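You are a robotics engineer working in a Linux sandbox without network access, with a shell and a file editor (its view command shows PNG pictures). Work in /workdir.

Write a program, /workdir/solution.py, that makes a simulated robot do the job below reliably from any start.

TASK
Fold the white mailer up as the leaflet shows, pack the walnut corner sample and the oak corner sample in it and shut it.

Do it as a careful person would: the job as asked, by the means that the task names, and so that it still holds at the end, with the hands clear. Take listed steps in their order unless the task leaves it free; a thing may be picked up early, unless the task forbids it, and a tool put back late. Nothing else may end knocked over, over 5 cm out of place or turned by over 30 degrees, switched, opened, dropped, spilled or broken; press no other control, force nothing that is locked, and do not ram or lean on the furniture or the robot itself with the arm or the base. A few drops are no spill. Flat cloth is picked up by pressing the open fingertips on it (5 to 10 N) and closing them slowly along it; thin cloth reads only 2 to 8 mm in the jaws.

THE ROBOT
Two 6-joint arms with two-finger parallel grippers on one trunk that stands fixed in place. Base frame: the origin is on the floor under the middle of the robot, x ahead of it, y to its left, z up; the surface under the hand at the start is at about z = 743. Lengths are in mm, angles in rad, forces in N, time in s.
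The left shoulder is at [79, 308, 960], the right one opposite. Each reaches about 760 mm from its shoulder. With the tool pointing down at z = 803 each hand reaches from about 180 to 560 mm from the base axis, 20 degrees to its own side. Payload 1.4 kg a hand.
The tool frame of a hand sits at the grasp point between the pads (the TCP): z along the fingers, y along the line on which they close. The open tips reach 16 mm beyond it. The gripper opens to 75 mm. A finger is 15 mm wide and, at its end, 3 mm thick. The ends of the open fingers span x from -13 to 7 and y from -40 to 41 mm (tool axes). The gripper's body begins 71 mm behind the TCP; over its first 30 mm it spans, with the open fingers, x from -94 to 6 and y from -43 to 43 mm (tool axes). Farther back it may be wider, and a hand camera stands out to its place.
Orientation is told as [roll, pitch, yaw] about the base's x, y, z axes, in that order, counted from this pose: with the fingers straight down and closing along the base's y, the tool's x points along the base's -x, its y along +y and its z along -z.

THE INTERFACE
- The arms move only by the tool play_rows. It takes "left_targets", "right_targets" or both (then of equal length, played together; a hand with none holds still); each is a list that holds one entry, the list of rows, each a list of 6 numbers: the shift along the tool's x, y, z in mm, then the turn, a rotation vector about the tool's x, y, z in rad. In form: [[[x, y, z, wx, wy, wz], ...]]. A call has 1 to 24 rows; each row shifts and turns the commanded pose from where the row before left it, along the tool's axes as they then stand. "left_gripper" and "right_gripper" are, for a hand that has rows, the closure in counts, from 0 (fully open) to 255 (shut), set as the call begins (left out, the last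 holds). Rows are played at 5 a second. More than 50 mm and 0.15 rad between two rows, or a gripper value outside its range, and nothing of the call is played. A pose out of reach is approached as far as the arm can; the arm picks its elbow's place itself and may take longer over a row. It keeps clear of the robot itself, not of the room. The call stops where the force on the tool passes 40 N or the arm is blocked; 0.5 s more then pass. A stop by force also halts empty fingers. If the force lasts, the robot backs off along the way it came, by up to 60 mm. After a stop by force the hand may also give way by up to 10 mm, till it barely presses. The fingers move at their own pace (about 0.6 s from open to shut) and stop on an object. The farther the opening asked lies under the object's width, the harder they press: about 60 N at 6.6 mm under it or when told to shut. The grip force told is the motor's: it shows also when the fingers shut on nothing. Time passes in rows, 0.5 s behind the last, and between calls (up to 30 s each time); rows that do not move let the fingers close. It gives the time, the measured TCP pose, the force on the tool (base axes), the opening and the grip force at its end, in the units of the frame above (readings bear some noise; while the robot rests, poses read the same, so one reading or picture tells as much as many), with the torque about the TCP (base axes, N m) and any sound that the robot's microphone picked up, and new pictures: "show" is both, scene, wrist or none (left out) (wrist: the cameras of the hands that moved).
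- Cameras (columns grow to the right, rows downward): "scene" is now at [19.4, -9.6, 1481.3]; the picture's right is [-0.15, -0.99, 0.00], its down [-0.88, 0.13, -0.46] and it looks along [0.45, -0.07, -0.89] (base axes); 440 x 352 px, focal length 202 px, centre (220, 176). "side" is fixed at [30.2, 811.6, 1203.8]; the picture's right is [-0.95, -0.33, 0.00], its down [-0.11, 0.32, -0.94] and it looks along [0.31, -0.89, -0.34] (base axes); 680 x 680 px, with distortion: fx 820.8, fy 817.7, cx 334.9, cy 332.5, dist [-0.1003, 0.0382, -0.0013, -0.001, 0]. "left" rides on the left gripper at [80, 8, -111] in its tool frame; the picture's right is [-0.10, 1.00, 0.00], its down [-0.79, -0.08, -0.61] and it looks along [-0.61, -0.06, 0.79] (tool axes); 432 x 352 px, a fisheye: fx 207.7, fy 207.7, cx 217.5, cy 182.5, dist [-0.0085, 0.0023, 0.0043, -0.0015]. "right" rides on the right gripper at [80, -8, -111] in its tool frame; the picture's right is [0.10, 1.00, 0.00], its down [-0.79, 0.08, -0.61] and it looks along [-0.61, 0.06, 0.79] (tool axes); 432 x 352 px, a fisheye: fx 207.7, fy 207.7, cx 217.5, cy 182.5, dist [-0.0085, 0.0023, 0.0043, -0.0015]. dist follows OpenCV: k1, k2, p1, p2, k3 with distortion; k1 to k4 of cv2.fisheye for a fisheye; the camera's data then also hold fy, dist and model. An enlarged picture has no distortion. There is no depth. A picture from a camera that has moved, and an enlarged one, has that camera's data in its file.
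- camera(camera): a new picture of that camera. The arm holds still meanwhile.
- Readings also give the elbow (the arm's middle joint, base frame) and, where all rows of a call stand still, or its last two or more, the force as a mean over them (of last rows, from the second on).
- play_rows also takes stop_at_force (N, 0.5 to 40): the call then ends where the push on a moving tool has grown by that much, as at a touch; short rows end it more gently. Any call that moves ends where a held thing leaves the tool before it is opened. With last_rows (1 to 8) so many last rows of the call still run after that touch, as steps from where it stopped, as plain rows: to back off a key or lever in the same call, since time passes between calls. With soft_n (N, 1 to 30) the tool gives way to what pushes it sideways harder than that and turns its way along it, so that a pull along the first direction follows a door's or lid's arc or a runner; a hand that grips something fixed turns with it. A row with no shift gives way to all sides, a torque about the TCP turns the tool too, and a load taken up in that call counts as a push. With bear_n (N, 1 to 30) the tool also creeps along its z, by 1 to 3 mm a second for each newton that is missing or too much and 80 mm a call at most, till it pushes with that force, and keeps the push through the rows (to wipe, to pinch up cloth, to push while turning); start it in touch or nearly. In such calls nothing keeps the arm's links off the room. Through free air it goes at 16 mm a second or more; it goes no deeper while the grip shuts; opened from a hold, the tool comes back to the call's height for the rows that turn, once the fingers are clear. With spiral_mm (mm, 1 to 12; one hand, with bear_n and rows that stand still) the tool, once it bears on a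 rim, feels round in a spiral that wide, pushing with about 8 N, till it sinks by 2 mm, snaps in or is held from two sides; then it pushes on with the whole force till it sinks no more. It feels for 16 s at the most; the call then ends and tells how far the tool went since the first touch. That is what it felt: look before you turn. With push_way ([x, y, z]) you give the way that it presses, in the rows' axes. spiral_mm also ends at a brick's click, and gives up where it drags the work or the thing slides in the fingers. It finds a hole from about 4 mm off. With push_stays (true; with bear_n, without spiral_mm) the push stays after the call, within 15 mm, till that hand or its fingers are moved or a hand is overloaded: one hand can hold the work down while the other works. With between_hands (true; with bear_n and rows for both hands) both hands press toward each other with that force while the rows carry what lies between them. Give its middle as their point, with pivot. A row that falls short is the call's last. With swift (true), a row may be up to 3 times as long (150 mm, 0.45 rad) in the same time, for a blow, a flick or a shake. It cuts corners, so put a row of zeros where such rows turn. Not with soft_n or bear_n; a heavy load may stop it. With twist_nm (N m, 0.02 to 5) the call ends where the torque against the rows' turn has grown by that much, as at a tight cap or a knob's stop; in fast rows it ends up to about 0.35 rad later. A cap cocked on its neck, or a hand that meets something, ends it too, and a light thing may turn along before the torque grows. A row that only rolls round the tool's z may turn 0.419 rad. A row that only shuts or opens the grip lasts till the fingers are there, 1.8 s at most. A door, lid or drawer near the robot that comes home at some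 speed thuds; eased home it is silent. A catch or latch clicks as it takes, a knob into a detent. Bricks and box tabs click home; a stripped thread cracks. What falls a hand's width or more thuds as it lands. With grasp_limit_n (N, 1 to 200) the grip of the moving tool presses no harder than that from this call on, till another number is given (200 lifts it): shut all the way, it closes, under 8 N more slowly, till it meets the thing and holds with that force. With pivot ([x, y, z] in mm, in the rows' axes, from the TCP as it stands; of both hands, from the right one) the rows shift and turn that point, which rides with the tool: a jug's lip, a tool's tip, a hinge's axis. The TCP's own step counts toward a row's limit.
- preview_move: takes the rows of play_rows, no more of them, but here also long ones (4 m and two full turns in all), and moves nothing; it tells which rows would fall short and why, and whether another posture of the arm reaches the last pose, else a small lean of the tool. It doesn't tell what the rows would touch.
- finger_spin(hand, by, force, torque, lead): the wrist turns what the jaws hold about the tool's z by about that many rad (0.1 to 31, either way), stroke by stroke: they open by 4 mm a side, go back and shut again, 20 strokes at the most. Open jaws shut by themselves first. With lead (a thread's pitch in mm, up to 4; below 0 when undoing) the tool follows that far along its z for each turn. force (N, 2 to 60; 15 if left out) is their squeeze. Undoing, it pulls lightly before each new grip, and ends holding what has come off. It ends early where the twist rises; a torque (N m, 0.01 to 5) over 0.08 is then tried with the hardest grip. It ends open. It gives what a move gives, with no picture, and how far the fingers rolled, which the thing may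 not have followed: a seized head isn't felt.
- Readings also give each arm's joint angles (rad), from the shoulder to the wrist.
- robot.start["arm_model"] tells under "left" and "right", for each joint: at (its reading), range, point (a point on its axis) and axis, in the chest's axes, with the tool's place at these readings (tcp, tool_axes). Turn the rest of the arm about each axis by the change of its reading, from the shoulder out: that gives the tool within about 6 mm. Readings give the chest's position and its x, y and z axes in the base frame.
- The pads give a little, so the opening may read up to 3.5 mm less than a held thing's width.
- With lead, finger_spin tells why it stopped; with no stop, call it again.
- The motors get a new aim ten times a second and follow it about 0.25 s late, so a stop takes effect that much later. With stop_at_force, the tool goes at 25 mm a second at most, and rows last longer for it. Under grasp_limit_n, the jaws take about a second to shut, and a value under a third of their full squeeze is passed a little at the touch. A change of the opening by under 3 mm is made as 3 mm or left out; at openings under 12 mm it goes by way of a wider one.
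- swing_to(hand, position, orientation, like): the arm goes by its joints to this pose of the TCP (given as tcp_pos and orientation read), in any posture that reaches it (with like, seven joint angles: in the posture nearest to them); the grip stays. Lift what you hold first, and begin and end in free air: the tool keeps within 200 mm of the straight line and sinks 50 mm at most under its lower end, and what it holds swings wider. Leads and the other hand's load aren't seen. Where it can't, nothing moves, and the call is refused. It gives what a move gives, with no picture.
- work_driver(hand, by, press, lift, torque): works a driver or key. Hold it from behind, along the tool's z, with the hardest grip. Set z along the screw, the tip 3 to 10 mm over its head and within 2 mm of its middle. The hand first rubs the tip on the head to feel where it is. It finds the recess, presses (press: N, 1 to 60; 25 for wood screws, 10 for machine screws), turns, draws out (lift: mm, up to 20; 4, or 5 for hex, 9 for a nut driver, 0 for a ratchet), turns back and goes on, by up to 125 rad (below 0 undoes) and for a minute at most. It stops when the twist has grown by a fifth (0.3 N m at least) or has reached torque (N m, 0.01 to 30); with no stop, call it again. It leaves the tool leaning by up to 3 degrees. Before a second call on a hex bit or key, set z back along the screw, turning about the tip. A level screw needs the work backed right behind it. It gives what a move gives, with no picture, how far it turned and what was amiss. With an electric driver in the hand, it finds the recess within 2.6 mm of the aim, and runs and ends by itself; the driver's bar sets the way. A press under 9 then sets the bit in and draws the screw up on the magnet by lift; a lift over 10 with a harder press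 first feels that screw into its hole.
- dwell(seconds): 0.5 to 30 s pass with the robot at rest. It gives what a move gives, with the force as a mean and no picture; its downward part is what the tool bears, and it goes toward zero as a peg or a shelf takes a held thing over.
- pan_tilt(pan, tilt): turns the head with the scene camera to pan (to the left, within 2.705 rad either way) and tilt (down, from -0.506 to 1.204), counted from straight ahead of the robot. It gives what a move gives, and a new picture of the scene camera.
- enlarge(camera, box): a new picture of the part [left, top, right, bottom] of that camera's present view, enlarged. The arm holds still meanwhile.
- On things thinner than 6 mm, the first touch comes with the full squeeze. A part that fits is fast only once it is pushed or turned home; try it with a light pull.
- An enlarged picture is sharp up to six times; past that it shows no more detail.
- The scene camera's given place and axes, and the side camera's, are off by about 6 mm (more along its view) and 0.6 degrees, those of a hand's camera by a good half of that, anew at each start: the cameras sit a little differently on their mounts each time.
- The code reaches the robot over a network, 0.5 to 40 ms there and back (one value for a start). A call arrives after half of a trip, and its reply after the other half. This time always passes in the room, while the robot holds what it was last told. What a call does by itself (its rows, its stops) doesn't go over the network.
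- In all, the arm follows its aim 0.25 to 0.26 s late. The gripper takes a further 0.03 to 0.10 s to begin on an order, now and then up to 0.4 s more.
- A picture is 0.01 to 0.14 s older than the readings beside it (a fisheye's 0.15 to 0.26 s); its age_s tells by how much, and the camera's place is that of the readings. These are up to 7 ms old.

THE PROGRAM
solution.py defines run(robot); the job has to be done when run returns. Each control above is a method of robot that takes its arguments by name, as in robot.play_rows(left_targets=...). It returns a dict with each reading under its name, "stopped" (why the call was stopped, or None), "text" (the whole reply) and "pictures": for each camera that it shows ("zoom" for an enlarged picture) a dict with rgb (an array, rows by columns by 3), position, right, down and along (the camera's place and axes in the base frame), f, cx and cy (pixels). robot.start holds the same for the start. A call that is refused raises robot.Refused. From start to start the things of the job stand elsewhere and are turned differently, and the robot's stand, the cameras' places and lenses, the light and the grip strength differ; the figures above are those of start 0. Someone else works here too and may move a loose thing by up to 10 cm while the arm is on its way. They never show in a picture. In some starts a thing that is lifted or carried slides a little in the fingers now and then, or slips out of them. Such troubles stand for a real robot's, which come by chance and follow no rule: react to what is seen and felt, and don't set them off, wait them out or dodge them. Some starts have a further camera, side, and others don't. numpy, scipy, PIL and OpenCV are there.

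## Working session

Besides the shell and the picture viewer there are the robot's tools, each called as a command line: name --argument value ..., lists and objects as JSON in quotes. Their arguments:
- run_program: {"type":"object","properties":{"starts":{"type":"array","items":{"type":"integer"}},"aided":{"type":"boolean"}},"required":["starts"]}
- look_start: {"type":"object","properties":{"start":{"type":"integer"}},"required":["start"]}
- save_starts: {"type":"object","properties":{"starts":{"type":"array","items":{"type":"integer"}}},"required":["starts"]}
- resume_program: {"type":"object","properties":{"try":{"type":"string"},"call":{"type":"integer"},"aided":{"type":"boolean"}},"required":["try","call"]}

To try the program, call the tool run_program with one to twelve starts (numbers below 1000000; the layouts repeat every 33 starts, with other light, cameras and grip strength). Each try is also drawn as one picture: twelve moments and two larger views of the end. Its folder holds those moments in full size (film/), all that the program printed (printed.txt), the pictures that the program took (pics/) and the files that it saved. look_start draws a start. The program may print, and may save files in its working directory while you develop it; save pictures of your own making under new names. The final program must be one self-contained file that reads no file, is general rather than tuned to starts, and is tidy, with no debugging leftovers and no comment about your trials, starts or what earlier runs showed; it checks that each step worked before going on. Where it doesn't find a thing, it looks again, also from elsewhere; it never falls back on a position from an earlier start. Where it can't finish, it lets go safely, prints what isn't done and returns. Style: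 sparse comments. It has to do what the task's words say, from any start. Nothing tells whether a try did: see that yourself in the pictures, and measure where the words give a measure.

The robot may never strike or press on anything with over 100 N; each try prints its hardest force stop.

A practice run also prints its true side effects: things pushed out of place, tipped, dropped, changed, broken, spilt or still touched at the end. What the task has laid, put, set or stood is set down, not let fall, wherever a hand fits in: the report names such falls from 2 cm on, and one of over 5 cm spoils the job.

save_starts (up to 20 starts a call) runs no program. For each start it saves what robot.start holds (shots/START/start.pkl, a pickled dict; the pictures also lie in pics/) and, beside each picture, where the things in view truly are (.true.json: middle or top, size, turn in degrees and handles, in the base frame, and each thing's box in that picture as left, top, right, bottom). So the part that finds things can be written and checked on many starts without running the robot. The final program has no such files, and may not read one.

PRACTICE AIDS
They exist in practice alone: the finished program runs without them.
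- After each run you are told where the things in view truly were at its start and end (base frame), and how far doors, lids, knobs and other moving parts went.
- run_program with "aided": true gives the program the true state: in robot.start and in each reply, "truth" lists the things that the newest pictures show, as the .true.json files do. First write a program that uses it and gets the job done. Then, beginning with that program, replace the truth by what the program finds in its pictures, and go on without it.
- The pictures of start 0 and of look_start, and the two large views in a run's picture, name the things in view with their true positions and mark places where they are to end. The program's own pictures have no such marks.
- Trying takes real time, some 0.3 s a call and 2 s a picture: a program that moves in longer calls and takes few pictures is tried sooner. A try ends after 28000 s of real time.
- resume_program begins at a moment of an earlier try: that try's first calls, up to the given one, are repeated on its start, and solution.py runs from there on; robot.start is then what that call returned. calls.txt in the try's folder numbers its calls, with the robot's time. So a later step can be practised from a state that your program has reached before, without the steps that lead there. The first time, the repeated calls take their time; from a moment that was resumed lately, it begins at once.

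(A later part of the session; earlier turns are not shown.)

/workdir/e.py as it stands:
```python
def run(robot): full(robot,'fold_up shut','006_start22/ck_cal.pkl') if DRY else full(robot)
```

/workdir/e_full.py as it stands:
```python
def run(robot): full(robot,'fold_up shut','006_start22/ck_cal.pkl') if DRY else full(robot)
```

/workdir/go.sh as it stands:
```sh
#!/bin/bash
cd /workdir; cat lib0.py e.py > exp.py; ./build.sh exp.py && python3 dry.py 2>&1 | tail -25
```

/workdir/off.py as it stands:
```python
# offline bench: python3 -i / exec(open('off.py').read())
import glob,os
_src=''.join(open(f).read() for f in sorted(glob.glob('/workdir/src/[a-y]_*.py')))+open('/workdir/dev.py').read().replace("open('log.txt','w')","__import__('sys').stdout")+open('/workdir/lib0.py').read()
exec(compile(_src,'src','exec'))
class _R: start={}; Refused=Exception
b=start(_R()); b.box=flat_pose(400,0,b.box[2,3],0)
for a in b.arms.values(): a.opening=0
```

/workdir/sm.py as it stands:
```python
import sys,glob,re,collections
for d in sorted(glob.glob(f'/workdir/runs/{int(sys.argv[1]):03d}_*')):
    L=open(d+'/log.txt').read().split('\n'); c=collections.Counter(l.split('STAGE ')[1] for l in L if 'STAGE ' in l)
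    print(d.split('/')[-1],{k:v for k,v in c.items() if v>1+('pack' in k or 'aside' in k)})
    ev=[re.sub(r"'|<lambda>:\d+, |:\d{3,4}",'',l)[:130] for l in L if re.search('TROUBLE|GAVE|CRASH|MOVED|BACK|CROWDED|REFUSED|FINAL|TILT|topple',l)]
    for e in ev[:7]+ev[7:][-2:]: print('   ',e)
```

```bash
cd /workdir && cp e_full.py e.py && ./go.sh 2>&1 | tail -3; cat src/i_job.py
```

```text
CMD slab 21 left ['run:2579', 'full:2559', 'fold_up:2290', 'until:2076', 'attempt:2061', 'lock_left:2246', 'roll_side:1546']
TIGHT ['close_lid:2325', 'pinch_tuck:1650', 'pinch:1458'] left relax [-2. -4.  1.] gap 266 [ 85.  73. 222.]
dry ok
class Job(Carrier):
    """The folds in the leaflet's order, each looked at and repeated till it has worked."""

    def attempt(self, act):
        try:
            act()
        except Trouble as trouble:
            LOG('TROUBLE', trouble, [f'{f.name}:{f.lineno}' for f in traceback.extract_tb(trouble.__traceback__)[1:]])
            self.withdraw()

    def until(self, what, done, act, tries=6, look=None, least=0):
        look = look or self.look
        for count in range(tries):
            if count >= least and done():
                return
            STAGE(self, what)
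            for _ in range(3):
                if self.strayed():
                    self.attempt(self.bring_back)
                    look()
            self.attempt(act)
            look()
        if not done():
            raise Trouble(f'could not {what}')

    def strayed(self):
        if self.home is None or self.angles['lid'] > 35 or 25 < self.angles['front'] < 60:
            return False
        D = inverse(self.home) @ self.box
        off = vec(D[0, 3] / 28, D[1, 3] / 40, heading_of(D) / 7)
        return np.linalg.norm(off) > 1 or self.worse_than(self.home) > 3.5

    def worse_than(self, pose):
        return np.sqrt(self.awkwardness(self.box)) - np.sqrt(self.awkwardness(pose))

    def bring_back(self):
        LOG('BACK', (inverse(self.home) @ self.box)[:2, 3], heading_of(inverse(self.home) @ self.box))
        self.withdraw()
        if self.angles['front'] > 45:
            self.drag(self.home)
        else:
            self.slide(self.route(self.home))

    def tune_arms(self):
        for hand in SIDE:
            if not (self.calibrate(hand) or self.find_blank() or self.calibrate(hand)):
                raise Trouble(f'the {hand} hand\'s camera does not show the mailer')

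    def set_up(self):
        pose, share = match_blank(self.overview(), self.head, self.table)
        self.middle_y = pose[1, 3] if share > 0.5 else 0.
        self.rest()
        self.find_blank()
        self.survey()
        self.tune_arms()
        self.look_at_samples()
        self.arrange()

    def look_at_samples(self):
        def standing():
            return [i for i, pose in enumerate(self.samples) if pose[2, 2] < 0.5]

        self.find_samples()
        self.until('lay a sample flat', lambda: not standing(), lambda: self.topple(standing()[0]),
                   3, self.find_samples)

    def arrange(self):
        goal = self.work_place()
        LOG('goal', goal[:2, 3], heading_of(goal), self.awkwardness(goal), self.awkwardness(self.box))

        def well_placed():
            return self.worse_than(goal) < 0.8

        in_place = well_placed()
        route = [self.box] if in_place else self.route(goal)
        kept_clear = self.plan.filled([apply(route[-1], zone) for zone in LOW_ZONES])
        kept_clear |= self.plan.distance(np.max([self.blank_cover(pose) for pose in route], 0)) < 15
        self.until('put the samples aside', lambda: not self.in_the_way(kept_clear), lambda: self.park(kept_clear),
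                   8, self.look_at_samples)
        if not in_place:
            self.until('slide the mailer within reach', well_placed, lambda: self.slide(self.route(goal)),
                       8, self.find_blank)
            self.tune_arms()
        self.home = self.box

    def look_inside(self):
        self.look()
        self.look_at_samples()

    def fill(self):
        self.rest()
        self.look_inside()
        with suppress(Trouble):
            self.until('pack the samples', lambda: all(map(self.in_slot, self.samples)), self.pack, 9, self.look_inside)
        if sum(map(self.in_tray, self.samples)) < 2:
            raise Trouble('could not pack the samples')

    def bend(self, hand):
        return self.angles[hand + ' top'] + self.angles[hand + ' inner']

    def ears(self, hand):
        return min(self.angles[hand + ' front ear'], self.angles[hand + ' back ear'])

    def loosen_side(self, hand):
        self.pry_side(hand)
        self.angles.update({hand + ' top': 3, hand + ' inner': 18})
        self.rest(hand)

    def hold_behind_front(self):
        self.press('right', (30, -50), tool_axes(100, 45, -100), 110, 26)
        self.look()

    def loosen_front(self):
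        self.hold_behind_front()
        self.pry_front()
        self.angles['front'] = 10
        self.move({'left': shifted(self.arms['left'].goal, self.way((0, 40, 20)))}, 100)

    def raise_front(self):
        self.hold_behind_front()
        self.fold_front()
        self.angles['front'] = 80
        self.lift_off('right')

    def loosen_wing(self):
        self.pry_wing()
        self.angles['left wing'] = 12
        self.rest('left')

    def raise_back(self):
        self.stand_by('left')
        if self.angles['back'] > 28:
            self.reach_under_lid()
        else:
            self.hold_base('right')
            self.look()
            self.slip_under_lid()
            self.angles['back'] = 26
            self.loosen_back()
            self.angles['back'] = 42
        self.press('right', (-20, -163), tool_axes(0, 35, -90), 90, 24)
        self.look()
        if self.angles['back'] < 25:
            raise Trouble('the lid was not lifted')
        self.fold_back()
        self.angles['back'] = 78
        self.lift_off('right')

    def flatten_wing(self, hand):
        self.hold_base(OTHER[hand], 14)
        self.look()
        self.straighten_wing(hand)
        self.angles[hand + ' wing'] = -2

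    def turn_ears(self, hand):
        self.stand_by(hand)
        self.hold_base(OTHER[hand])
        self.look()
        for wall in ('back', 'front'):
            if self.angles[f'{hand} {wall} ear'] < 60:
                self.fold_ear(hand, wall)
                self.angles[f'{hand} {wall} ear'] = 75

    def lift_side(self, hand):
        self.arms[hand].point = TIP
        self.reach(hand, self.side_pose(hand, 255, 5, 62), 90, 0, 2)
        self.look()
        self.raise_side(hand, 0)
        self.angles.update({hand + ' outer': 90, hand + ' front ear': 90, hand + ' back ear': 90})

    def lock_left(self):
        self.stand_by('left')
        self.hold_base('right')
        self.lift_side('left')
        self.move({'left': [self.behind_side('left', t) for t in (70, 50, 35)]}, 60, {'left': NO_PUSH})
        self.angles['left outer'] = 40
        self.lift_off('right', (0, 0, 110))
        self.look()
        self.straddle_ears('right')
        self.clamp_ears('right', 62, 50, 42)
        self.angles.update(front=84, back=82)
        self.look()
        self.raise_side('left', 35)
        self.clamp_ears('right', 36, 32, 30)
        self.angles.update({'front': 88, 'back': 86, 'left outer': 90})
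        self.move({}, pushes={'right': -15 * EZ})
        self.look()
        if min(self.angles['front'], self.angles['back']) < 77:
            raise Trouble('the ears were not drawn together')
        self.straddle_side('left')
        self.roll_side('left')
        self.seat_side('left')
        self.move({}, pushes={'right': -5 * EZ})
        self.lift_off('right', (0, 0, 40))

    def square_right_ears(self):
        self.hold_wall('left', -10, 35, 20)
        self.spread_ears('right')
        self.lift_off('right')
        self.lift_off('left', (0, 0, 20))
        self.angles.update({'right front ear': 88, 'right back ear': 88})

    def lock_right(self):
        self.press('left', (0, 52), tool_axes(-90, 24, 120), 95, 24)
        self.lift_side('right')
        self.look()
        self.straddle_side('right')
        self.roll_side('right')
        self.stand_by('left')
        self.seat_side('right')

    def turn_wing(self, hand):
        other = OTHER[hand]
        self.stand_by(hand)
        self.back_lid(other)
        self.fold_wing(hand)
        self.free_flap(hand, hand + ' wing')
        self.angles[hand + ' wing'] = 90
        self.lean_on_base(other, 19, 4)
        self.lift_off(other, (0, 0, 85))
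        self.stand_by(other)

    def fold_up(self):
        angles = self.angles
        self.look()
        for hand in ('right', 'left'):
            self.until(f'loosen the {hand} side', lambda: self.bend(hand) > 9, lambda: self.loosen_side(hand))
        self.until('loosen the left wing', lambda: angles['left wing'] > 7 or angles['back'] > 10, self.loosen_wing)
        self.until('loosen the front wall', lambda: angles['front'] > 8, self.loosen_front)
        self.until('raise the front wall', lambda: angles['front'] > 68, self.raise_front)
        self.until('raise the back wall', lambda: angles['back'] > 66, self.raise_back)
        self.until('flatten the left wing', lambda: angles['left wing'] < 6, lambda: self.flatten_wing('left'), least=1)
        for hand in SIDE:
            self.until(f'turn the {hand} ears in', lambda: self.ears(hand) > 60, lambda: self.turn_ears(hand))
        self.until('lock the left side', lambda: 'left' in self.locked, self.lock_left, 5)
        with suppress(Trouble):
            self.until('square the right ears', lambda: self.ears('right') > 79, self.square_right_ears, 2, least=1)
        self.until('lock the right side', lambda: 'right' in self.locked, self.lock_right, 4)
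        self.fold_wings(83)

    def fold_wings(self, least):
        for hand in ('right', 'left'):
            self.until(f'fold the {hand} wing', lambda: self.angles[hand + ' wing'] > least,
                       lambda: self.turn_wing(hand))

    def open_lid(self, hand, other):
        self.lead_tuck(hand, -38, 50)
        self.lead_tuck(hand, 0, 40)
        self.open(hand, 40)
        self.move({hand: backed(self.arms[hand].goal, 60)}, 80)
        self.lift_off(other, (0, 20 * SIDE[other], 20))

    def tuck_in(self, hand, other):
        self.fold_tuck(hand)
        self.lift_off(other, (0, 20 * SIDE[other], 20))
        slope = self.angles['lid'] + self.angles['tuck']
        self.look()
        self.angles['tuck'] = slope - self.angles['lid']
        SEE(self, hand, 'alone')
        self.straddle_lid(other)
        self.free_tuck(hand)
        self.shut_lid(other)

    def close_lid(self):
        """A lid that stands ajar is first bent back upright."""
        hand, other = ('left', 'right') if self.box[1, 3] < 15 + 6 * heading_of(self.box) else ('right', 'left')
        ajar = self.angles['lid'] > 15
        self.hold_wall(other, -50 if ajar else -35, 40, 14)
        self.look()
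        self.pinch_tuck(hand)
        (self.open_lid if ajar else self.tuck_in)(hand, other)
        self.rest()

    def look_at_lid(self):
        self.look()
        self.look_from_side()

    def shut(self):
        self.fold_wings(80)
        self.until('shut the lid', lambda: self.angles['lid'] > 80, self.close_lid, 7, self.look_at_lid)
        self.rest()


def run(robot):
    job = Job(robot)
    steps = {'finding the mailer and the samples and bringing them within reach': job.set_up,
             'folding the mailer up': job.fold_up, 'packing the samples': job.fill, 'shutting the mailer': job.shut}
    for count, step in enumerate(steps.values()):
        try:
            step()
        except (Trouble, robot.Refused, ValueError, IndexError, cv2.error) as trouble:
            job.withdraw()
            print(f'Stopped: {trouble}. Not done:', '; '.join(list(steps)[count:]))
            return
    print('The mailer is folded up and shut, with both samples in it.')
```

run_program --starts '[114,122]' --aided true

```text
start 114: the program ran to its end; ended at 1443 s after 847 calls; force stops 0; side effects: none; picture: runs/148_start114/film.png
truly, at the start (base frame, mm): white mailer middle [369.0, 23.0, 752.0], turned -88.0 degrees; walnut corner sample middle [553.0, 374.0, 760.0], turned -133.0 degrees; white mailer inside top [373.0, 23.0, 753.0], turned -88.0 degrees; oak corner sample middle [460.0, -357.0, 760.0], turned 8.0 degrees; white mailer left front ear middle [267.0, 154.0, 752.0], turned to -0.0 degrees (shut 90.0, open 0.0); white mailer left outer wall middle [363.0, 163.0, 752.0], turned to 0.0 degrees (shut 90.0, open 0.0); white mailer left wall top middle [362.0, 198.0, 752.0], turned to -0.0 degrees (shut 90.0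, open 0.0); white mailer left inner wall middle [360.0, 232.0, 752.0], turned to -0.0 degrees (shut 90.0, open 0.0); white mailer front wall middle [271.0, 19.0, 752.0], turned to 0.0 degrees (shut 90.0, open 0.0); white mailer left back ear middle [460.0, 162.0, 752.0], turned to 0.0 degrees (shut 90.0, open 0.0); white mailer right front ear middle [278.0, -116.0, 752.0], turned to -0.0 degrees (shut 90.0, open 0.0); white mailer right wall top middle [376.0, -152.0, 752.0], turned to -0.0 degrees (shut 90.0, open 0.0); white mailer right outer wall middle [375.0, -117.0, 752.0], turned to 0.0 degrees (shut 90.0, open 0.0); white mailer right inner wall middle [377.0, -186.0, 752.0], turned to -0.0 degrees (shut 90.0, open 0.0); white mailer back wall middle [467.0, 27.0, 752.0], turned to 0.0 degrees (shut 90.0, open 0.0); white mailer right back ear middle [471.0, -108.0, 752.0], turned to 0.0 degrees (shut 90.0, open 0.0)
truly, at the end (base frame, mm): white mailer middle [417.0, 14.0, 752.0], turned -89.0 degrees; walnut corner sample middle [416.0, 38.0, 763.0], turned 179.0 degrees; white mailer inside top [421.0, 14.0, 753.0], turned -89.0 degrees; oak corner sample middle [415.0, -9.0, 763.0], turned 0.0 degrees; shirt mount middle [381.0, 673.0, 749.0], turned -87.0 degrees; white mailer right wall top middle [419.0, -91.0, 815.0], turned to 92.3 degrees (shut 90.0, open 0.0); white mailer right front ear middle [382.0, -92.0, 783.0], turned to 89.6 degrees (shut 90.0, open 0.0); white mailer right outer wall middle [419.0, -95.0, 784.0], turned to 89.6 degrees (shut 90.0, open 0.0); white mailer left wall top middle [415.0, 119.0, 815.0], turned to 92.0 degrees (shut 90.0, open 0.0); white mailer left front ear middle [378.0, 118.0, 783.0], turned to 89.6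 degrees (shut 90.0, open 0.0); white mailer right inner wall middle [419.0, -87.0, 784.0], turned to 87.0 degrees (shut 90.0, open 0.0); white mailer right lid wing middle [419.0, -83.0, 789.0], turned to 89.6 degrees (shut 90.0, open 0.0); mailer leaflet middle [669.0, -370.0, 883.0], turned -88.0 degrees; white mailer left outer wall middle [415.0, 122.0, 784.0], turned to 89.6 degrees (shut 90.0, open 0.0); white mailer right back ear middle [456.0, -90.0, 782.0], turned to 89.6 degrees (shut 90.0, open 0.0); white mailer left inner wall middle [415.0, 115.0, 784.0], turned to 87.3 degrees (shut 90.0, open 0.0)
truly, parts that move: white mailer left front ear turns from 90 (shut) to 0 (open) degrees: -0 at the start, -5 to 111.3 on the way, 89.6 at the end; white mailer left outer wall turns from 90 (shut) to 0 (open) degrees: 0 at the start, -0.1 to 90.5 on the way, 89.6 at the end; white mailer left wall top turns from 90 (shut) to 0 (open) degrees: -0 at the start, -0.2 to 98.3 on the way, 92 at the end; white mailer left inner wall turns from 90 (shut) to 0 (open) degrees: -0 at the start, -0 to 111.5 on the way, 87.3 at the end; white mailer front wall turns from 90 (shut) to 0 (open) degrees: 0 at the start, 0 to 137.2 on the way, 89.3 at the end; white mailer left back ear turns from 90 (shut) to 0 (open) degrees: 0 at the start, -6.7 to 129.9 on the way, 89.6 at the end; white mailer right front ear turns from 90 (shut) to 0 (open) degrees: -0 at the start, -5 to 163.7 on the way, 89.6 at the end; white mailer right wall top turns from 90 (shut) to 0 (open) degrees: -0 at the start, -9.2 to 99.8 on the way, 92.3 at the end

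start 122: the program ran to its end; ended at 1568 s after 918 calls; force stops 0; side effects: none; picture: runs/148_start122/film.png
truly, at the start (base frame, mm): white mailer middle [437.0, -105.0, 747.0], turned 16.0 degrees; walnut corner sample middle [615.0, 252.0, 756.0], turned -164.0 degrees; white mailer inside top [436.0, -101.0, 749.0], turned 16.0 degrees; oak corner sample middle [455.0, -456.0, 756.0], turned -176.0 degrees; shirt mount middle [370.0, 592.0, 745.0], turned -91.0 degrees; white mailer tuck flap middle [360.0, 172.0, 747.0], turned to -0.0 degrees (shut 90.0, open 0.0); white mailer left front ear middle [333.0, -235.0, 747.0], turned to -0.0 degrees (shut 90.0, open 0.0); white mailer lid middle [385.0, 82.0, 747.0], turned to 0.0 degrees (shut 90.0, open 0.0); white mailer left inner wall middle [235.0, -161.0, 747.0], turned to -0.0 degrees (shut 90.0, open 0.0); mailer leaflet middle [632.0, -459.0, 879.0], turned -88.0 degrees; white mailer left wall top middle [268.0, -152.0, 747.0], turned to -0.0 degrees (shut 90.0, open 0.0); white mailer right lid wing middle [500.0, 116.0, 747.0], turned to 0.0 degrees (shut 90.0, open 0.0); white mailer left lid wing middle [268.0, 51.0, 747.0], turned to 0.0 degrees (shut 90.0, open 0.0)
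truly, at the end (base frame, mm): white mailer middle [418.0, -20.0, 747.0], turned -93.0 degrees; walnut corner sample middle [423.0, -4.0, 759.0], turned 178.0 degrees; white mailer inside top [422.0, -21.0, 749.0], turned -93.0 degrees; oak corner sample middle [418.0, -44.0, 759.0], turned -4.0 degrees; white mailer left wall top middle [424.0, 85.0, 810.0], turned to 92.0 degrees (shut 90.0, open 0.0); white mailer left outer wall middle [424.0, 88.0, 779.0], turned to 89.6 degrees (shut 90.0, open 0.0); white mailer left lid wing middle [423.0, 77.0, 787.0], turned to 89.0 degrees (shut 90.0, open 0.0); white mailer left inner wall middle [423.0, 81.0, 779.0], turned to 87.4 degrees (shut 90.0, open 0.0); white mailer left front ear middle [387.0, 87.0, 778.0], turned to 89.6 degrees (shut 90.0, open 0.0); white mailer left back ear middle [460.0, 83.0, 777.0], turned to 89.6 degrees (shut 90.0, open 0.0); white mailer lid middle [419.0, -20.0, 810.0], turned to 89.6 degrees (shut 90.0, open 0.0); white mailer tuck flap middle [354.0, -17.0, 782.0], turned to 90.0 degrees (shut 90.0, open 0.0); white mailer back wall middle [484.0, -24.0, 779.0], turned to 90.6 degrees (shut 90.0, open 0.0); white mailer front wall middle [351.0, -17.0, 779.0], turned to 89.4 degrees (shut 90.0, open 0.0); white mailer right wall top middle [412.0, -125.0, 810.0], turned to 92.5 degrees (shut 90.0, open 0.0); white mailer right lid wing middle [412.0, -117.0, 787.0], turned to 90.3 degrees (shut 90.0, open 0.0)
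truly, parts that move: white mailer tuck flap turns from 90 (shut) to 0 (open) degrees: -0 at the start, -0 to 129.5 on the way, 90 at the end; white mailer left front ear turns from 90 (shut) to 0 (open) degrees: -0 at the start, -4.9 to 115.7 on the way, 89.6 at the end; white mailer lid turns from 90 (shut) to 0 (open) degrees: 0 at the start, -6.4 to 91.5 on the way, 89.6 at the end; white mailer left inner wall turns from 90 (shut) to 0 (open) degrees: -0 at the start, -0 to 106 on the way, 87.4 at the end; white mailer left wall top turns from 90 (shut) to 0 (open) degrees: -0 at the start, -0.4 to 98.4 on the way, 92 at the end; white mailer right lid wing turns from 90 (shut) to 0 (open) degrees: 0 at the start, -1.5 to 172 on the way, 90.3 at the end; white mailer left lid wing turns from 90 (shut) to 0 (open) degrees: 0 at the start, -12.6 to 172 on the way, 89 at the end; white mailer left outer wall turns from 90 (shut) to 0 (open) degrees: 0 at the start, 0 to 90.5 on the way, 89.6 at the end
```

```bash
cd /workdir && python3 sm.py 148; head -c 1500 runs/147_start122/calls.txt; echo; grep -n -i "stop" runs/147_start122/calls.txt | head; ls runs/147_start122/pics | tail -30 | tr '\n' ' '
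```

```text
148_start114 {'lock the right side': 2, 'shut the lid': 3}
    [465] TROUBLE the fingers slid off the side [lock_right, roll_side]
    [478] BACK [ 2.  35.7] -3.6
    [761] BACK [32.4 20. ] 4.17
    [847] FINAL back wall=90.6@32 left lid wing=89.1@37 lid=91.5@61 tuck flap=88.1@30 right lid wing=89.6@37 wal@11 oak@11
148_start122 {'slide the mailer within reach': 3, 'pack the samples': 3, 'shut the lid': 7}
    [918] GAVE UP could not shut the lid
    [918] FINAL tuck flap=90.0@35 lid=89.6@63 right lid wing=90.3@40 left lid wing=89.0@40 back wall=90.6@32 wal@12 oak@12
1 0.1 s camera
2 2.0 s play_rows
3 3.8 s play_rows
4 5.0 s pan_tilt
5 6.0 s dwell
6 6.0 s camera
7 6.2 s enlarge
8 6.2 s enlarge
9 6.3 s enlarge
10 6.3 s enlarge
11 9.4 s play_rows
12 10.6 s play_rows
13 13.9 s play_rows
14 15.1 s play_rows
15 18.4 s play_rows
16 19.5 s play_rows
17 22.0 s play_rows
18 23.1 s play_rows
19 26.2 s play_rows
20 27.3 s play_rows
21 29.4 s play_rows
22 30.5 s play_rows
23 33.8 s play_rows
24 34.9 s play_rows
25 37.9 s play_rows
26 39.1 s play_rows
27 41.1 s play_rows
28 42.3 s play_rows
29 45.3 s play_rows
30 46.4 s play_rows
31 50.5 s play_rows
32 53.5 s play_rows
33 54.7 s play_rows
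34 58.0 s play_rows
35 59.1 s play_rows
36 62.2 s play_rows
37 63.3 s play_rows
38 65.8 s play_rows
39 66.9 s play_rows
40 70.0 s play_rows
41 71.1 s play_rows
42 73.0 s play_rows
43 74.2 s play_rows
44 77.3 s play_rows
45 78.4 s play_rows
46 81.5 s play_rows
47 82.6 s play_rows
48 84.8 s play_rows
49 85.9 s play_rows
50 89.0 s play_rows
51 90.1 s play_rows
52 94.2 s play_rows
53 94.2 s camera
54 94.2 s enlarge
55 94.3 s enlarge
56 99.0 s play_rows
57 100.7 s play_rows
58 100.8 s enlarge
59 101.9 s play_rows
60 102.7 s play_rows
61 103.8 s play_rows
62 105.6 s play_rows
63 106.7 s play_rows
64 107.8 s play_rows
65 108.9 s play_rows
66 110.2 s play_rows
67 113.2 s play_rows
68 114.1 s play_rows
69 114.8 s play_rows
70 115.7 s play_rows
71 116.6 s play_rows
72 117.5 s play_rows
73 118.5 s play_rows
74 119.4 s play_rows
75 120.5 s play_rows
76 122.5 s play_rows
77 124.0
300_zoom.json 300_zoom.png 314_scene.json 314_scene.png 316_scene.json 316_scene.png 317_zoom.json 317_zoom.png 318_zoom.json 318_zoom.png 319_zoom.json 319_zoom.png 320_zoom.json 320_zoom.png 322_zoom.json 322_zoom.png 326_zoom.json 326_zoom.png 339_scene.json 339_scene.png 341_scene.json 341_scene.png 342_zoom.json 342_zoom.png 343_zoom.json 343_zoom.png 344_zoom.json 344_zoom.png 345_zoom.json 345_zoom.png 
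```

```bash
cd /workdir && cat src/h_carry.py
```

```text
# Around the mailer: where the hands pass low over the board, and where they need room above it.
LOW_ZONES = (rectangle((-115, -380), (110, 380)), rectangle((150, 0), (280, 305)))
HIGH_ZONE = np.array([(-130, 0, 0), (-130, -460, 0), (55, -460, 0), (103, -400, 0), (118, -365, 0), (118, 0, 0)])
FAR_LEFT = np.array([(265, 365, 0), (225, 410, 0)])
MIDDLE = vec(70, 0, 0)
CORNERS = np.concatenate([panel[3] for panel in PANELS.values()])


def shoulder_distance(hand, place):
    return np.linalg.norm(place[..., :2] - (60, 300 * SIDE[hand]), axis=-1)


def pointing_down(hand, place):
    """Tool axes in which the hand reaches a place easily."""
    heading = deg(np.arctan2(place[1] - 300 * SIDE[hand], place[0] - 60))
    roll = np.interp(place[0], (230, 310), (1, 0)) * (np.copysign(90, heading) - heading)
    R = tool_axes(heading + roll, np.interp(shoulder_distance(hand, place), (420, 640), (0, 38)), heading + 180)
    return turn(EY * rad(np.interp(place[0], (165, 255), (40, 0)))) @ R


def grasp(heading, lean, along=9., skew=0.):
    """A tool pose in a sample's frame, with the jaws across one of its two legs."""
    R = tool_axes(heading + skew, lean, heading + skew + 180)
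    place = vec(along, -27.5, 0) if heading % 180 == 0 else vec(-27.5, along, 0)
    return frame(R, place + 6 * abs(np.sin(rad(lean))) * EZ - R @ TIP)


def slot(heading):
    """A sample's place in the tray; the one that is turned half round from it completes a frame."""
    return flat_pose(2, 19.5 if heading % 360 >= 180 else -19.5, HALF, heading)


class Carrier(Folder):
    """Carries the samples and slides the flat blank."""

    def ease(self, hand, T, things=None):
        """How well the hand can stand at T and come down to it."""
        ease = min(25, *(200 * self.arms[hand].joints_for(shifted(T, z * EZ))[1] - 6 for z in (0, 50)))
        if ease < -12:
            return ease
        ease = min(ease, *self.clearance(hand, T, 62)[1:] + (0, 10))
        return ease if things is None else ease - np.sqrt(self.crowding(hand, [shifted(T, 4 * EZ)], 60, things))

    def things_beside(self, index):
        pose = self.samples.pop(index)
        things = cKDTree(self.obstacles())
        self.samples.insert(index, pose)
        return things

    def grasps(self, index):
        """The ways to take a sample: ease, hand, the grasp to close with and the grasp that results."""
        pose, things, ways = self.samples[index], self.things_beside(index), []
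        choices = itertools.product(SIDE, range(0, 360, 90), (-20, 5, 30, 45), (9, 27), (0, 18, -18, 34, -34))
        for hand, heading, lean, along, skew in choices:
            ease = self.ease(hand, pose @ grasp(heading, lean, along, skew), things)
            if ease > -12:
                ways.append((ease - lean / 10 - along / 3 - abs(skew) / 2, hand,
                             grasp(heading, lean, along, skew), grasp(heading, lean, along)))
        return sorted(ways, key=lambda way: -way[0])

    def pick(self, hand, index, G):
        """Returns False if the sample no longer lies where it was seen."""
        arm, expected = self.arms[hand], self.samples[index]
        arm.point = TIP
        self.reach(hand, shifted(expected @ G, 50 * EZ), 110, 62, 4)
        pose = self.lying_near(self.hand_view(hand), arm.camera, expected, 30)
        if pose is None or apart(pose, expected) > 25:
            return False
        del self.samples[index]
        self.move({hand: [shifted(pose @ G, 28 * EZ), shifted(pose @ G, 2 * EZ)]}, 50)
        self.move({}, pushes={hand: -4 * EZ})
        self.grip(hand, 0, 200)
        LOG('picked', arm.opening, apply(inverse(pose) @ arm.pose, TIP), apart(pose, expected))
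        self.check_hold(hand)
        self.load, self.taken = apply(inverse(G), SAMPLE_TOP - 10 * EZ), (hand, pose @ G)
        self.move({}, pushes={hand: NO_PUSH})
        return True

    def check_hold(self, hand):
        if not 11 < self.arms[hand].opening < 28:
            raise Trouble('the sample is not in the jaws')

    def set_down(self, hand, T):
        self.settle(hand, within=2)
        self.check_hold(hand)
        self.move({hand: T}, 30)
        self.move({}, pushes={hand: -3 * EZ})
        self.load = NO_LOAD
        self.open(hand, 38)
        self.move({hand: shifted(T, 35 * EZ)}, 40, {hand: NO_PUSH})

    def withdraw(self):
        """A sample that is still in the jaws first goes back to where it was taken."""
        for _ in range(2):
            if len(self.load):
                with suppress(Trouble):
                    hand, T = self.taken
                    self.check_hold(hand)
                    self.travel(hand, shifted(T, 10 * EZ), self.table + 100, speed=150)
                    self.set_down(hand, T)
        super().withdraw()

    def topple(self, index):
        """Tips a sample that stands on its edge over to the roomier side."""
        pose, things, options = self.samples[index], self.things_beside(index), []
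        for hand, side in itertools.product(SIDE, (-1, 1)):
            R = pointing_down(hand, pose[:3, 3])
            path = [frame(R, apply(pose, (-27, 16, 9 + side * depth)) - R @ TIP) for depth in (-32, 28)]
            landing = apply(pose, [(40, -30, 9 + 35 * side), (-40, -30, 9 + 90 * side), (-15, -30, 9 + 90 * side)])
            room = min(15, things.query(landing)[0].min(), -self.plan.read(self.off_board, landing).max())
            options.append((min(self.ease(hand, T, things) for T in path) + room - 2 * side, hand, path))
        _, hand, path = max(options, key=lambda option: option[0])
        LOG('topple', hand, _, path[0][:3, 3], path[1][:3, 3])
        self.arms[hand].point = TIP
        self.reach(hand, path[0], 115, 0, 3)
        self.move({hand: path[1]}, 25)
        self.move({hand: shifted(path[1], 50 * EZ)}, 80)
        self.rest(hand)

    def shift_sample(self, index, goals):
        """Lays a sample at one of the first goals that a hand can bring it to; False if there is none."""
        pose, things, options = self.samples[index], self.things_beside(index), []
        for first, hand, closing, held in self.grasps(index)[:8]:
            within_reach = (goal for goal in goals
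                            if shoulder_distance(hand, goal[:3, 3]) < 590 and self.ease(hand, goal @ held) > 15)
            for rank, goal in enumerate(itertools.islice(within_reach, 0, 120, 4)):
                second, turning = self.ease(hand, goal @ held, things), abs(heading_of(inverse(pose) @ goal))
                if second > 0:
                    options.append((first + second - rank / 5 - turning / 30, hand, closing, held, goal))
        if not options:
            return False
        _, hand, closing, held, goal = max(options, key=lambda option: option[0])
        goal = shifted(goal, (self.ground(goal) - goal[2, 3]) * EZ)
        LOG('shift', hand, pose[:2, 3], goal[:2, 3], _)
        if self.pick(hand, index, closing):
            self.travel(hand, shifted(goal @ held, 10 * EZ), self.table + (100 if self.angles['front'] > 20 else 42),
                        speed=150)
            self.set_down(hand, goal @ held)
            self.samples.insert(index, goal)
        self.lift_off(hand)
        self.rest(hand)
        return True

    def free_places(self, index, kept_clear):
        """Poses for a sample on the board and outside the mask, the near and roomy ones first."""
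        plan, other = self.plan, self.plan.filled([apply(self.samples[1 - index], SAMPLE_OUTLINE)])
        room = np.min([plan.distance(kept_clear) - 8, -self.off_board - 3, self.off_stand - 35,
                       plan.distance(other) - 30], 0)
        spots, places = plan.places[::3, ::3][room[::3, ::3] > 0], []
        for heading in range(0, 360, 30):
            least = plan.read(room, spots[:, None] + apply(flat_pose(0, 0, 0, heading), SAMPLE_TOP)[:, :2]).min(1)
            cost = np.linalg.norm(spots - self.samples[index][:2, 3], axis=1) - 4 * np.minimum(least, 20)
            places += [(c, flat_pose(*spot, self.table, heading)) for c, spot in zip(cost[least > 0], spots[least > 0])]
        return [pose for _, pose in sorted(places, key=lambda place: place[0])]

    def in_the_way(self, kept_clear):
        distance = self.plan.distance(kept_clear)
        return [i for i, pose in enumerate(self.samples)
                if self.plan.read(distance, apply(pose, SAMPLE_OUTLINE)).min() < -5]

    def park(self, kept_clear):
        index = min(self.in_the_way(kept_clear), key=lambda i: self.samples[i][1, 3])
        if self.shift_sample(index, self.free_places(index, kept_clear)):
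            return
        middle = vec(410, 0.3 * self.box[1, 3], self.table)
        if np.linalg.norm(self.samples[index][:3, 3] - middle) > 40:
            moved = self.shift_sample(index, [flat_pose(*middle, heading) for heading in range(0, 360, 8)])
        else:
            nook = self.plan.distance(self.plan.filled([apply(self.samples[1 - index], SAMPLE_OUTLINE)])) < 0
            moved = self.shift_sample(1 - index, self.free_places(1 - index, kept_clear | nook)[::-1])
        if not moved:
            raise Trouble('there is no place for a sample')

    def in_tray(self, pose):
        corners = apply(inverse(self.box) @ pose, SAMPLE_OUTLINE)
        return corners[:, 0].min() > -55 and corners[:, 0].max() < 68 and np.abs(corners[:, 1]).max() < 90

    def in_slot(self, pose):
        return self.in_tray(pose) and any(apart(pose, self.box @ slot(heading)) < 45 for heading in self.slots_filled)

    def pack(self):
        """Lays one sample into the tray, or first puts it where it can be taken the right way."""
        outside = [i for i in (0, 1) if not self.in_slot(self.samples[i])]
        fallen_in = [i for i in outside if self.in_tray(self.samples[i])]

        def best_hand(index, heading):
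            return max((self.ease(hand, self.samples[index] @ grasp(-heading, 30)), hand) for hand in SIDE)

        def merit(index, heading):
            if len(outside) == 2:
                return min(best_hand(index, heading)[0], 8) + 0.1 * max(-20, best_hand(1 - index, heading + 180)[0])
            other = apply(inverse(self.box) @ self.samples[1 - index], SAMPLE_TOP)
            return min(20, cKDTree(other).query(apply(slot(heading), SAMPLE_TOP))[0].min())

        index, heading = max(itertools.product(fallen_in or outside, range(0, 360, 90)),
                             key=lambda choice: merit(*choice))
        (ease, hand), G = best_hand(index, heading), grasp(-heading, 30)
        LOG('pack', index, heading, hand, ease)
        if ease < 3 or fallen_in:
            places = self.free_places(index, self.plan.filled([apply(self.box, rectangle((-150, -200), (150, 200)))]))
            goals = [T for T in places[:900:3] if self.ease('left' if T[1, 3] > 0 else 'right', T @ G) > 20]
            if not self.shift_sample(index, goals):
                raise Trouble('a sample is out of reach')
        elif self.pick(hand, index, G):
            T = self.box @ slot(heading) @ G
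            inward = self.way((-8, -0.9 * slot(heading)[1, 3], 0))
            self.travel(hand, shifted(T, inward + 88 * EZ), self.table + 100, speed=150, check=self.check_place)
            self.settle(hand, within=3)
            self.check_hold(hand)
            self.move({hand: [shifted(T, inward + 45 * EZ), shifted(T, 30 * EZ)]}, 50)
            self.set_down(hand, T)
            self.samples.insert(index, self.box @ slot(heading))
            self.slots_filled.append(heading)
            self.move({hand: [shifted(T, inward + 50 * EZ), shifted(T, inward + 90 * EZ)]}, 80)
        self.rest(hand)

    def awkwardness(self, pose):
        """How ill a place of the blank suits the arms, the board and what stands on it."""
        (x, y), plan = pose[:2, 3], self.plan
        heading = heading_of(pose) - 3 - 0.05 * y
        borne = apply(pose, [(-75, 110, 0), (-75, -110, 0), (-25, 262, 0), (-25, -262, 0), (-110, 55, 0),
                             (300, 80, 0), (300, -80, 0)])
        overhang = max(0, *plan.read(self.off_board, borne))
        crowded = max(0, 18 - plan.read(self.off_stand, apply(pose, RIM)).min(),
                      -self.off_stand[plan.filled([apply(pose, HIGH_ZONE)]) > 0].min())
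        beyond = max(0, 15 - plan.read(self.off_fence, apply(pose, FAR_LEFT)).min())
        ills = vec(x - 388, max(0, 355 - x), y, heading, overhang, crowded, beyond)
        return np.sum((ills / (25, 7, 70, 3.5, 6, 5, 10)) ** 2)

    def work_place(self):
        def pose(x):
            return flat_pose(x[0], x[1], self.box[2, 3], x[2])
        steps = np.array([(20., 0, 0), (0, 40, 2), (0, 0, 3)])
        found = [climb(lambda x: -self.awkwardness(pose(x)), (380, y, 3), steps) for y in (-60, 30, 120)]
        return min(map(pose, found), key=self.awkwardness)

    def route(self, goal):
        """Poses of the blank on its way to the goal, clear of the stand."""
        routes = []
        for aside in itertools.product((0, -30, -60), (0, 40, 80, 120)):
            pivot = apply(goal, MIDDLE) + vec(*aside, 0)
            turning = [shifted(T, pivot - apply(T, MIDDLE)) for T in (self.box, goal)]
            for stations in ([self.box, goal], [self.box, *turning, goal]):
                poses = [blend(A, B, t, MIDDLE) for A, B in zip(stations, stations[1:]) for t in
                         np.linspace(0, 1, 2 + int(np.abs(apply(A, CORNERS) - apply(B, CORNERS)).max() / 15))[1:]]
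                near = max(0, 12 - min(self.plan.read(self.off_stand, apply(T, RIM)).min() for T in poses))
                routes.append((len(poses) + 5 * near, [self.box] + poses))
        return min(routes, key=lambda route: route[0])[1]

    def peg(self, hand, pose, corner, off=0.):
        """The shut fingers in one of the blank's four hollow corners."""
        R = pointing_down(hand, apply(pose, corner * (72, 176, 0)))
        size = np.abs((pose[:3, :3].T @ R)[:, :2]) @ (7.5, 2.5)
        place = apply(pose, corner * (vec(64, 168.5, 0) + size + off) - HALF * EZ)
        return frame(R, place + 6 * np.hypot(*R[:2, 2]) * EZ - R @ TIP)

    def catch_up(self, *hands):
        """Pushes on as far as hands that drag the mailer trail their aim."""
        def harder(arm):
            return arm.push + (apply(arm.goal, TIP) - apply(arm.pose, TIP)) * (0.1, 0.1, 0) + EZ / 2

        for _ in range(3):
            self.move({}, pushes={hand: harder(self.arms[hand]) for hand in hands})

    def slide(self, route):
        """Two fingers in opposite corners take the blank along as far as they reach."""
        clockwise, options = heading_of(inverse(route[0]) @ route[-1]) < 0, []
        for x, y in itertools.product((1, -1), repeat=2):
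            corners, count = {'left': vec(x, y, 0), 'right': vec(-x, -y, 0)}, 0
            for pose in route:
                pegs = {hand: self.peg(hand, pose, corners[hand]) for hand in SIDE}
                if (min(self.room(hand, T, 0) for hand, T in pegs.items()) < -12 or
                        gap(*(self.arms[hand].balls(T, 0) for hand, T in pegs.items())) < 35):
                    break
                count += 1
            options.append((count * (1 + 0.5 * ((x * y < 0) == clockwise)), count, corners))
        _, count, corners = max(options, key=lambda option: option[0])
        LOG('slide', count, len(route), corners['left'])
        if count < 2:
            raise Trouble('the mailer is out of reach')

        def pegs(pose, off=0., up=0.):
            return {hand: shifted(self.peg(hand, pose, corners[hand], off), up * EZ) for hand in SIDE}

        for hand, T in pegs(route[0], 13, 14).items():
            self.arms[hand].point = TIP
            self.reach(hand, T, 70, 0, 2.5)
        self.move(pegs(route[0], 13), 25)
        stations = [pegs(route[0], 13)] + [pegs(pose) for pose in route[:count]]
        paths = {hand: [station[hand] for station in stations] for hand in SIDE}
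        pushes = {hand: [2.5 * unit(apply(B, TIP) - apply(A, TIP) + 1e-3) - 4 * EZ for A, B in zip(path, path[1:])]
                  for hand, path in paths.items()}
        self.move({}, pushes={hand: pushes[hand][0] for hand in SIDE})
        self.move({hand: path[1:] for hand, path in paths.items()}, 45, pushes)
        self.catch_up(*SIDE)
        self.box = route[count - 1]
        self.move(pegs(self.box, 6, 2), 30, dict.fromkeys(SIDE, NO_PUSH))
        self.move(pegs(self.box, 8, 50), 80)
        self.rest()

    def drag(self, goal):
        """Brings the half-made mailer to the goal by its upright front wall."""
        def path(hand, flip, side):
            R = across(-EX, 90 - self.angles['front'], side, flip)
            G = frame(R, self.spot('front', (-110, 45 * SIDE[hand], 0)) - R @ TIP)
            return hand, [blend(self.box, goal, t, MIDDLE) @ G for t in np.linspace(0, 1, 5)]

        hand, poses = max((path(*way) for way in itertools.product(SIDE, (1, -1), (15, 0, 30))),
                          key=lambda option: min(20, *(self.room(option[0], T, 36) for T in option[1])))
        self.arms[hand].point = TIP
        self.reach(hand, backed(poses[0], 40), 110, 36, 3)
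        self.move({hand: poses[0]}, 50)
        self.settle(hand, within=2)
        self.grip(hand, 0, 12)
        self.move({hand: poses[1:]}, 50, {hand: [-2 * EZ] * 4})
        self.catch_up(hand)
        self.box = goal
        self.move({}, pushes={hand: NO_PUSH}, openings={hand: 36}, grasp_limit_n=200)
        self.move({hand: backed(poses[-1], 45)}, 60)
        self.rest(hand)
```

```bash
cd /workdir && grep -n "STAGE shut\|STAGE" runs/148_start122/log.txt | tail -12; cat tr.py | head -50; awk '/STAGE shut the lid/{f=1} f' runs/148_start122/log.txt | cut -c1-260 | grep -v "^\[[0-9]*\] *\(l\|r\) " | head -70
```

```text
90:[572] STAGE fold the right wing
95:[604] STAGE fold the left wing
104:[640] STAGE pack the samples
111:[671] STAGE pack the samples
119:[698] STAGE pack the samples
126:[727] STAGE shut the lid
137:[774] STAGE shut the lid
143:[800] STAGE shut the lid
147:[823] STAGE shut the lid
151:[847] STAGE shut the lid
155:[870] STAGE shut the lid
159:[894] STAGE shut the lid
# tr.py RUN_START FROM TO [hand] : fingertip track from lags.pkl (box frame of the checkpoint before FROM)
exec(open('off.py').read())
r=sys.argv[1].replace('_','_start'); a,z=int(sys.argv[2]),int(sys.argv[3])
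ck=max((f for f in glob.glob(f'runs/{r}/ck_[0-9]*.pkl') if int(f.split('_')[-1][:-4])<=a),key=lambda f:int(f.split('_')[-1][:-4])); b=start(_R(),ck[5:]); V=inverse(b.box); print('box',b.box[:2,3].round(),round(heading_of(b.box)))
f=lambda v:' '.join('%.0f'%x for x in v)
for n,h,st,aim,way,lag,push,lead,j,F,op in pickle.load(open(f'runs/{r}/lags.pkl','rb')):
    if a<=n<=z and h[0] in (sys.argv[4:] or ['lr'])[0]:
        A=b.arms[h]; P=A.pose_at(j-BACKLASH*np.clip(1.5*lag/STICTION,-1,1))
        print(n,h[0],'/'.join(s for s in st[-3:] if s not in('move','attempt','<lambda>')),'aim',f(apply(V@A.pose_at(aim),TIP)),'| is',f(apply(V@P,TIP)),'| F',f(V[:3,:3]@F),'| op %.0f'%op)
[727] STAGE shut the lid
[733] look (0,0,-0) q86
[745] look (4,-1,-2) q84
[754] lid 8.87 -5.55 1.7
[755] lid 21.66 -2.57 2.8
[756] lid 34.44 0.28 3.5
[757] lid 47.22 1.46 3.5
[758] lid 60.0 -7.03 2.1
[759] lid 70 -7.5 2.7
[771] look (1,-0,-1) q82 lid=87 Lwing=69 !Lwing=89
[774] look (-1,2,0) q31 lid=24 tuck=74 !tuck=88 !lid=92 !Lwing=89
[774] STAGE shut the lid
[782] look (0,1,0) q81 lid=55 Lwing=81 !tuck=88 !lid=91
[782] RELAXED left [-5.  7.  0.] ['pinch_tuck', 'pinch', 'reach', 'travel']
[788] RELAXED left [-3.  8.  0.] ['open_lid', 'lead_tuck', 'move', '<genexpr>']
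[797] look (-0,-0,-0) q85 lid=52 !Lwing=89
[800] look (-1,1,0) q24 lid=40 !tuck=88 !lid=91 !Lwing=89
[800] STAGE shut the lid
[806] look (0,1,-0) q78 lid=53 !tuck=88 !lid=91
[820] look (0,-0,0) q83 lid=52 Rwing=82 !Lwing=89
[823] look (-1,1,0) q27 lid=33 tuck=44 !tuck=89 !lid=91 !Rwing=90 !Lwing=89
[823] STAGE shut the lid
[830] look (0,0,-0) q80 lid=52 !tuck=89 !lid=91 !Rwing=90
[844] look (0,-0,0) q83 lid=52 !Lwing=89
[847] look (-1,1,0) q33 lid=35 !tuck=89 !lid=90 !Rwing=90 !Lwing=89
[847] STAGE shut the lid
[853] look (-0,0,-0) q77 lid=53 Lwing=85 !tuck=89 !lid=90 !Rwing=90
[867] look (0,-0,0) q82 lid=53 tuck=64
[870] look (-1,1,0) q28 lid=33 tuck=45 !tuck=90 !lid=90 !Rwing=90
[870] STAGE shut the lid
[877] look (0,0,-0) q81 lid=53 !tuck=90 !lid=90 !Rwing=90
[891] look (0,-0,0) q85 lid=51
[894] look (-1,2,0) q34 lid=34 !tuck=90 !lid=90 !Rwing=90
[894] STAGE shut the lid
[901] look (-0,0,-0) q82 lid=53 !tuck=90 !lid=90 !Rwing=90
[915] look (0,-0,-0) q83 lid=53 !Lwing=89
[918] look (-1,1,0) q33 lid=36 tuck=37 !tuck=90 !lid=90 !Rwing=90 !Lwing=89
[918] GAVE UP could not shut the lid
[918] FINAL tuck flap=90.0@35 lid=89.6@63 right lid wing=90.3@40 left lid wing=89.0@40 back wall=90.6@32 wal@12 oak@12
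```

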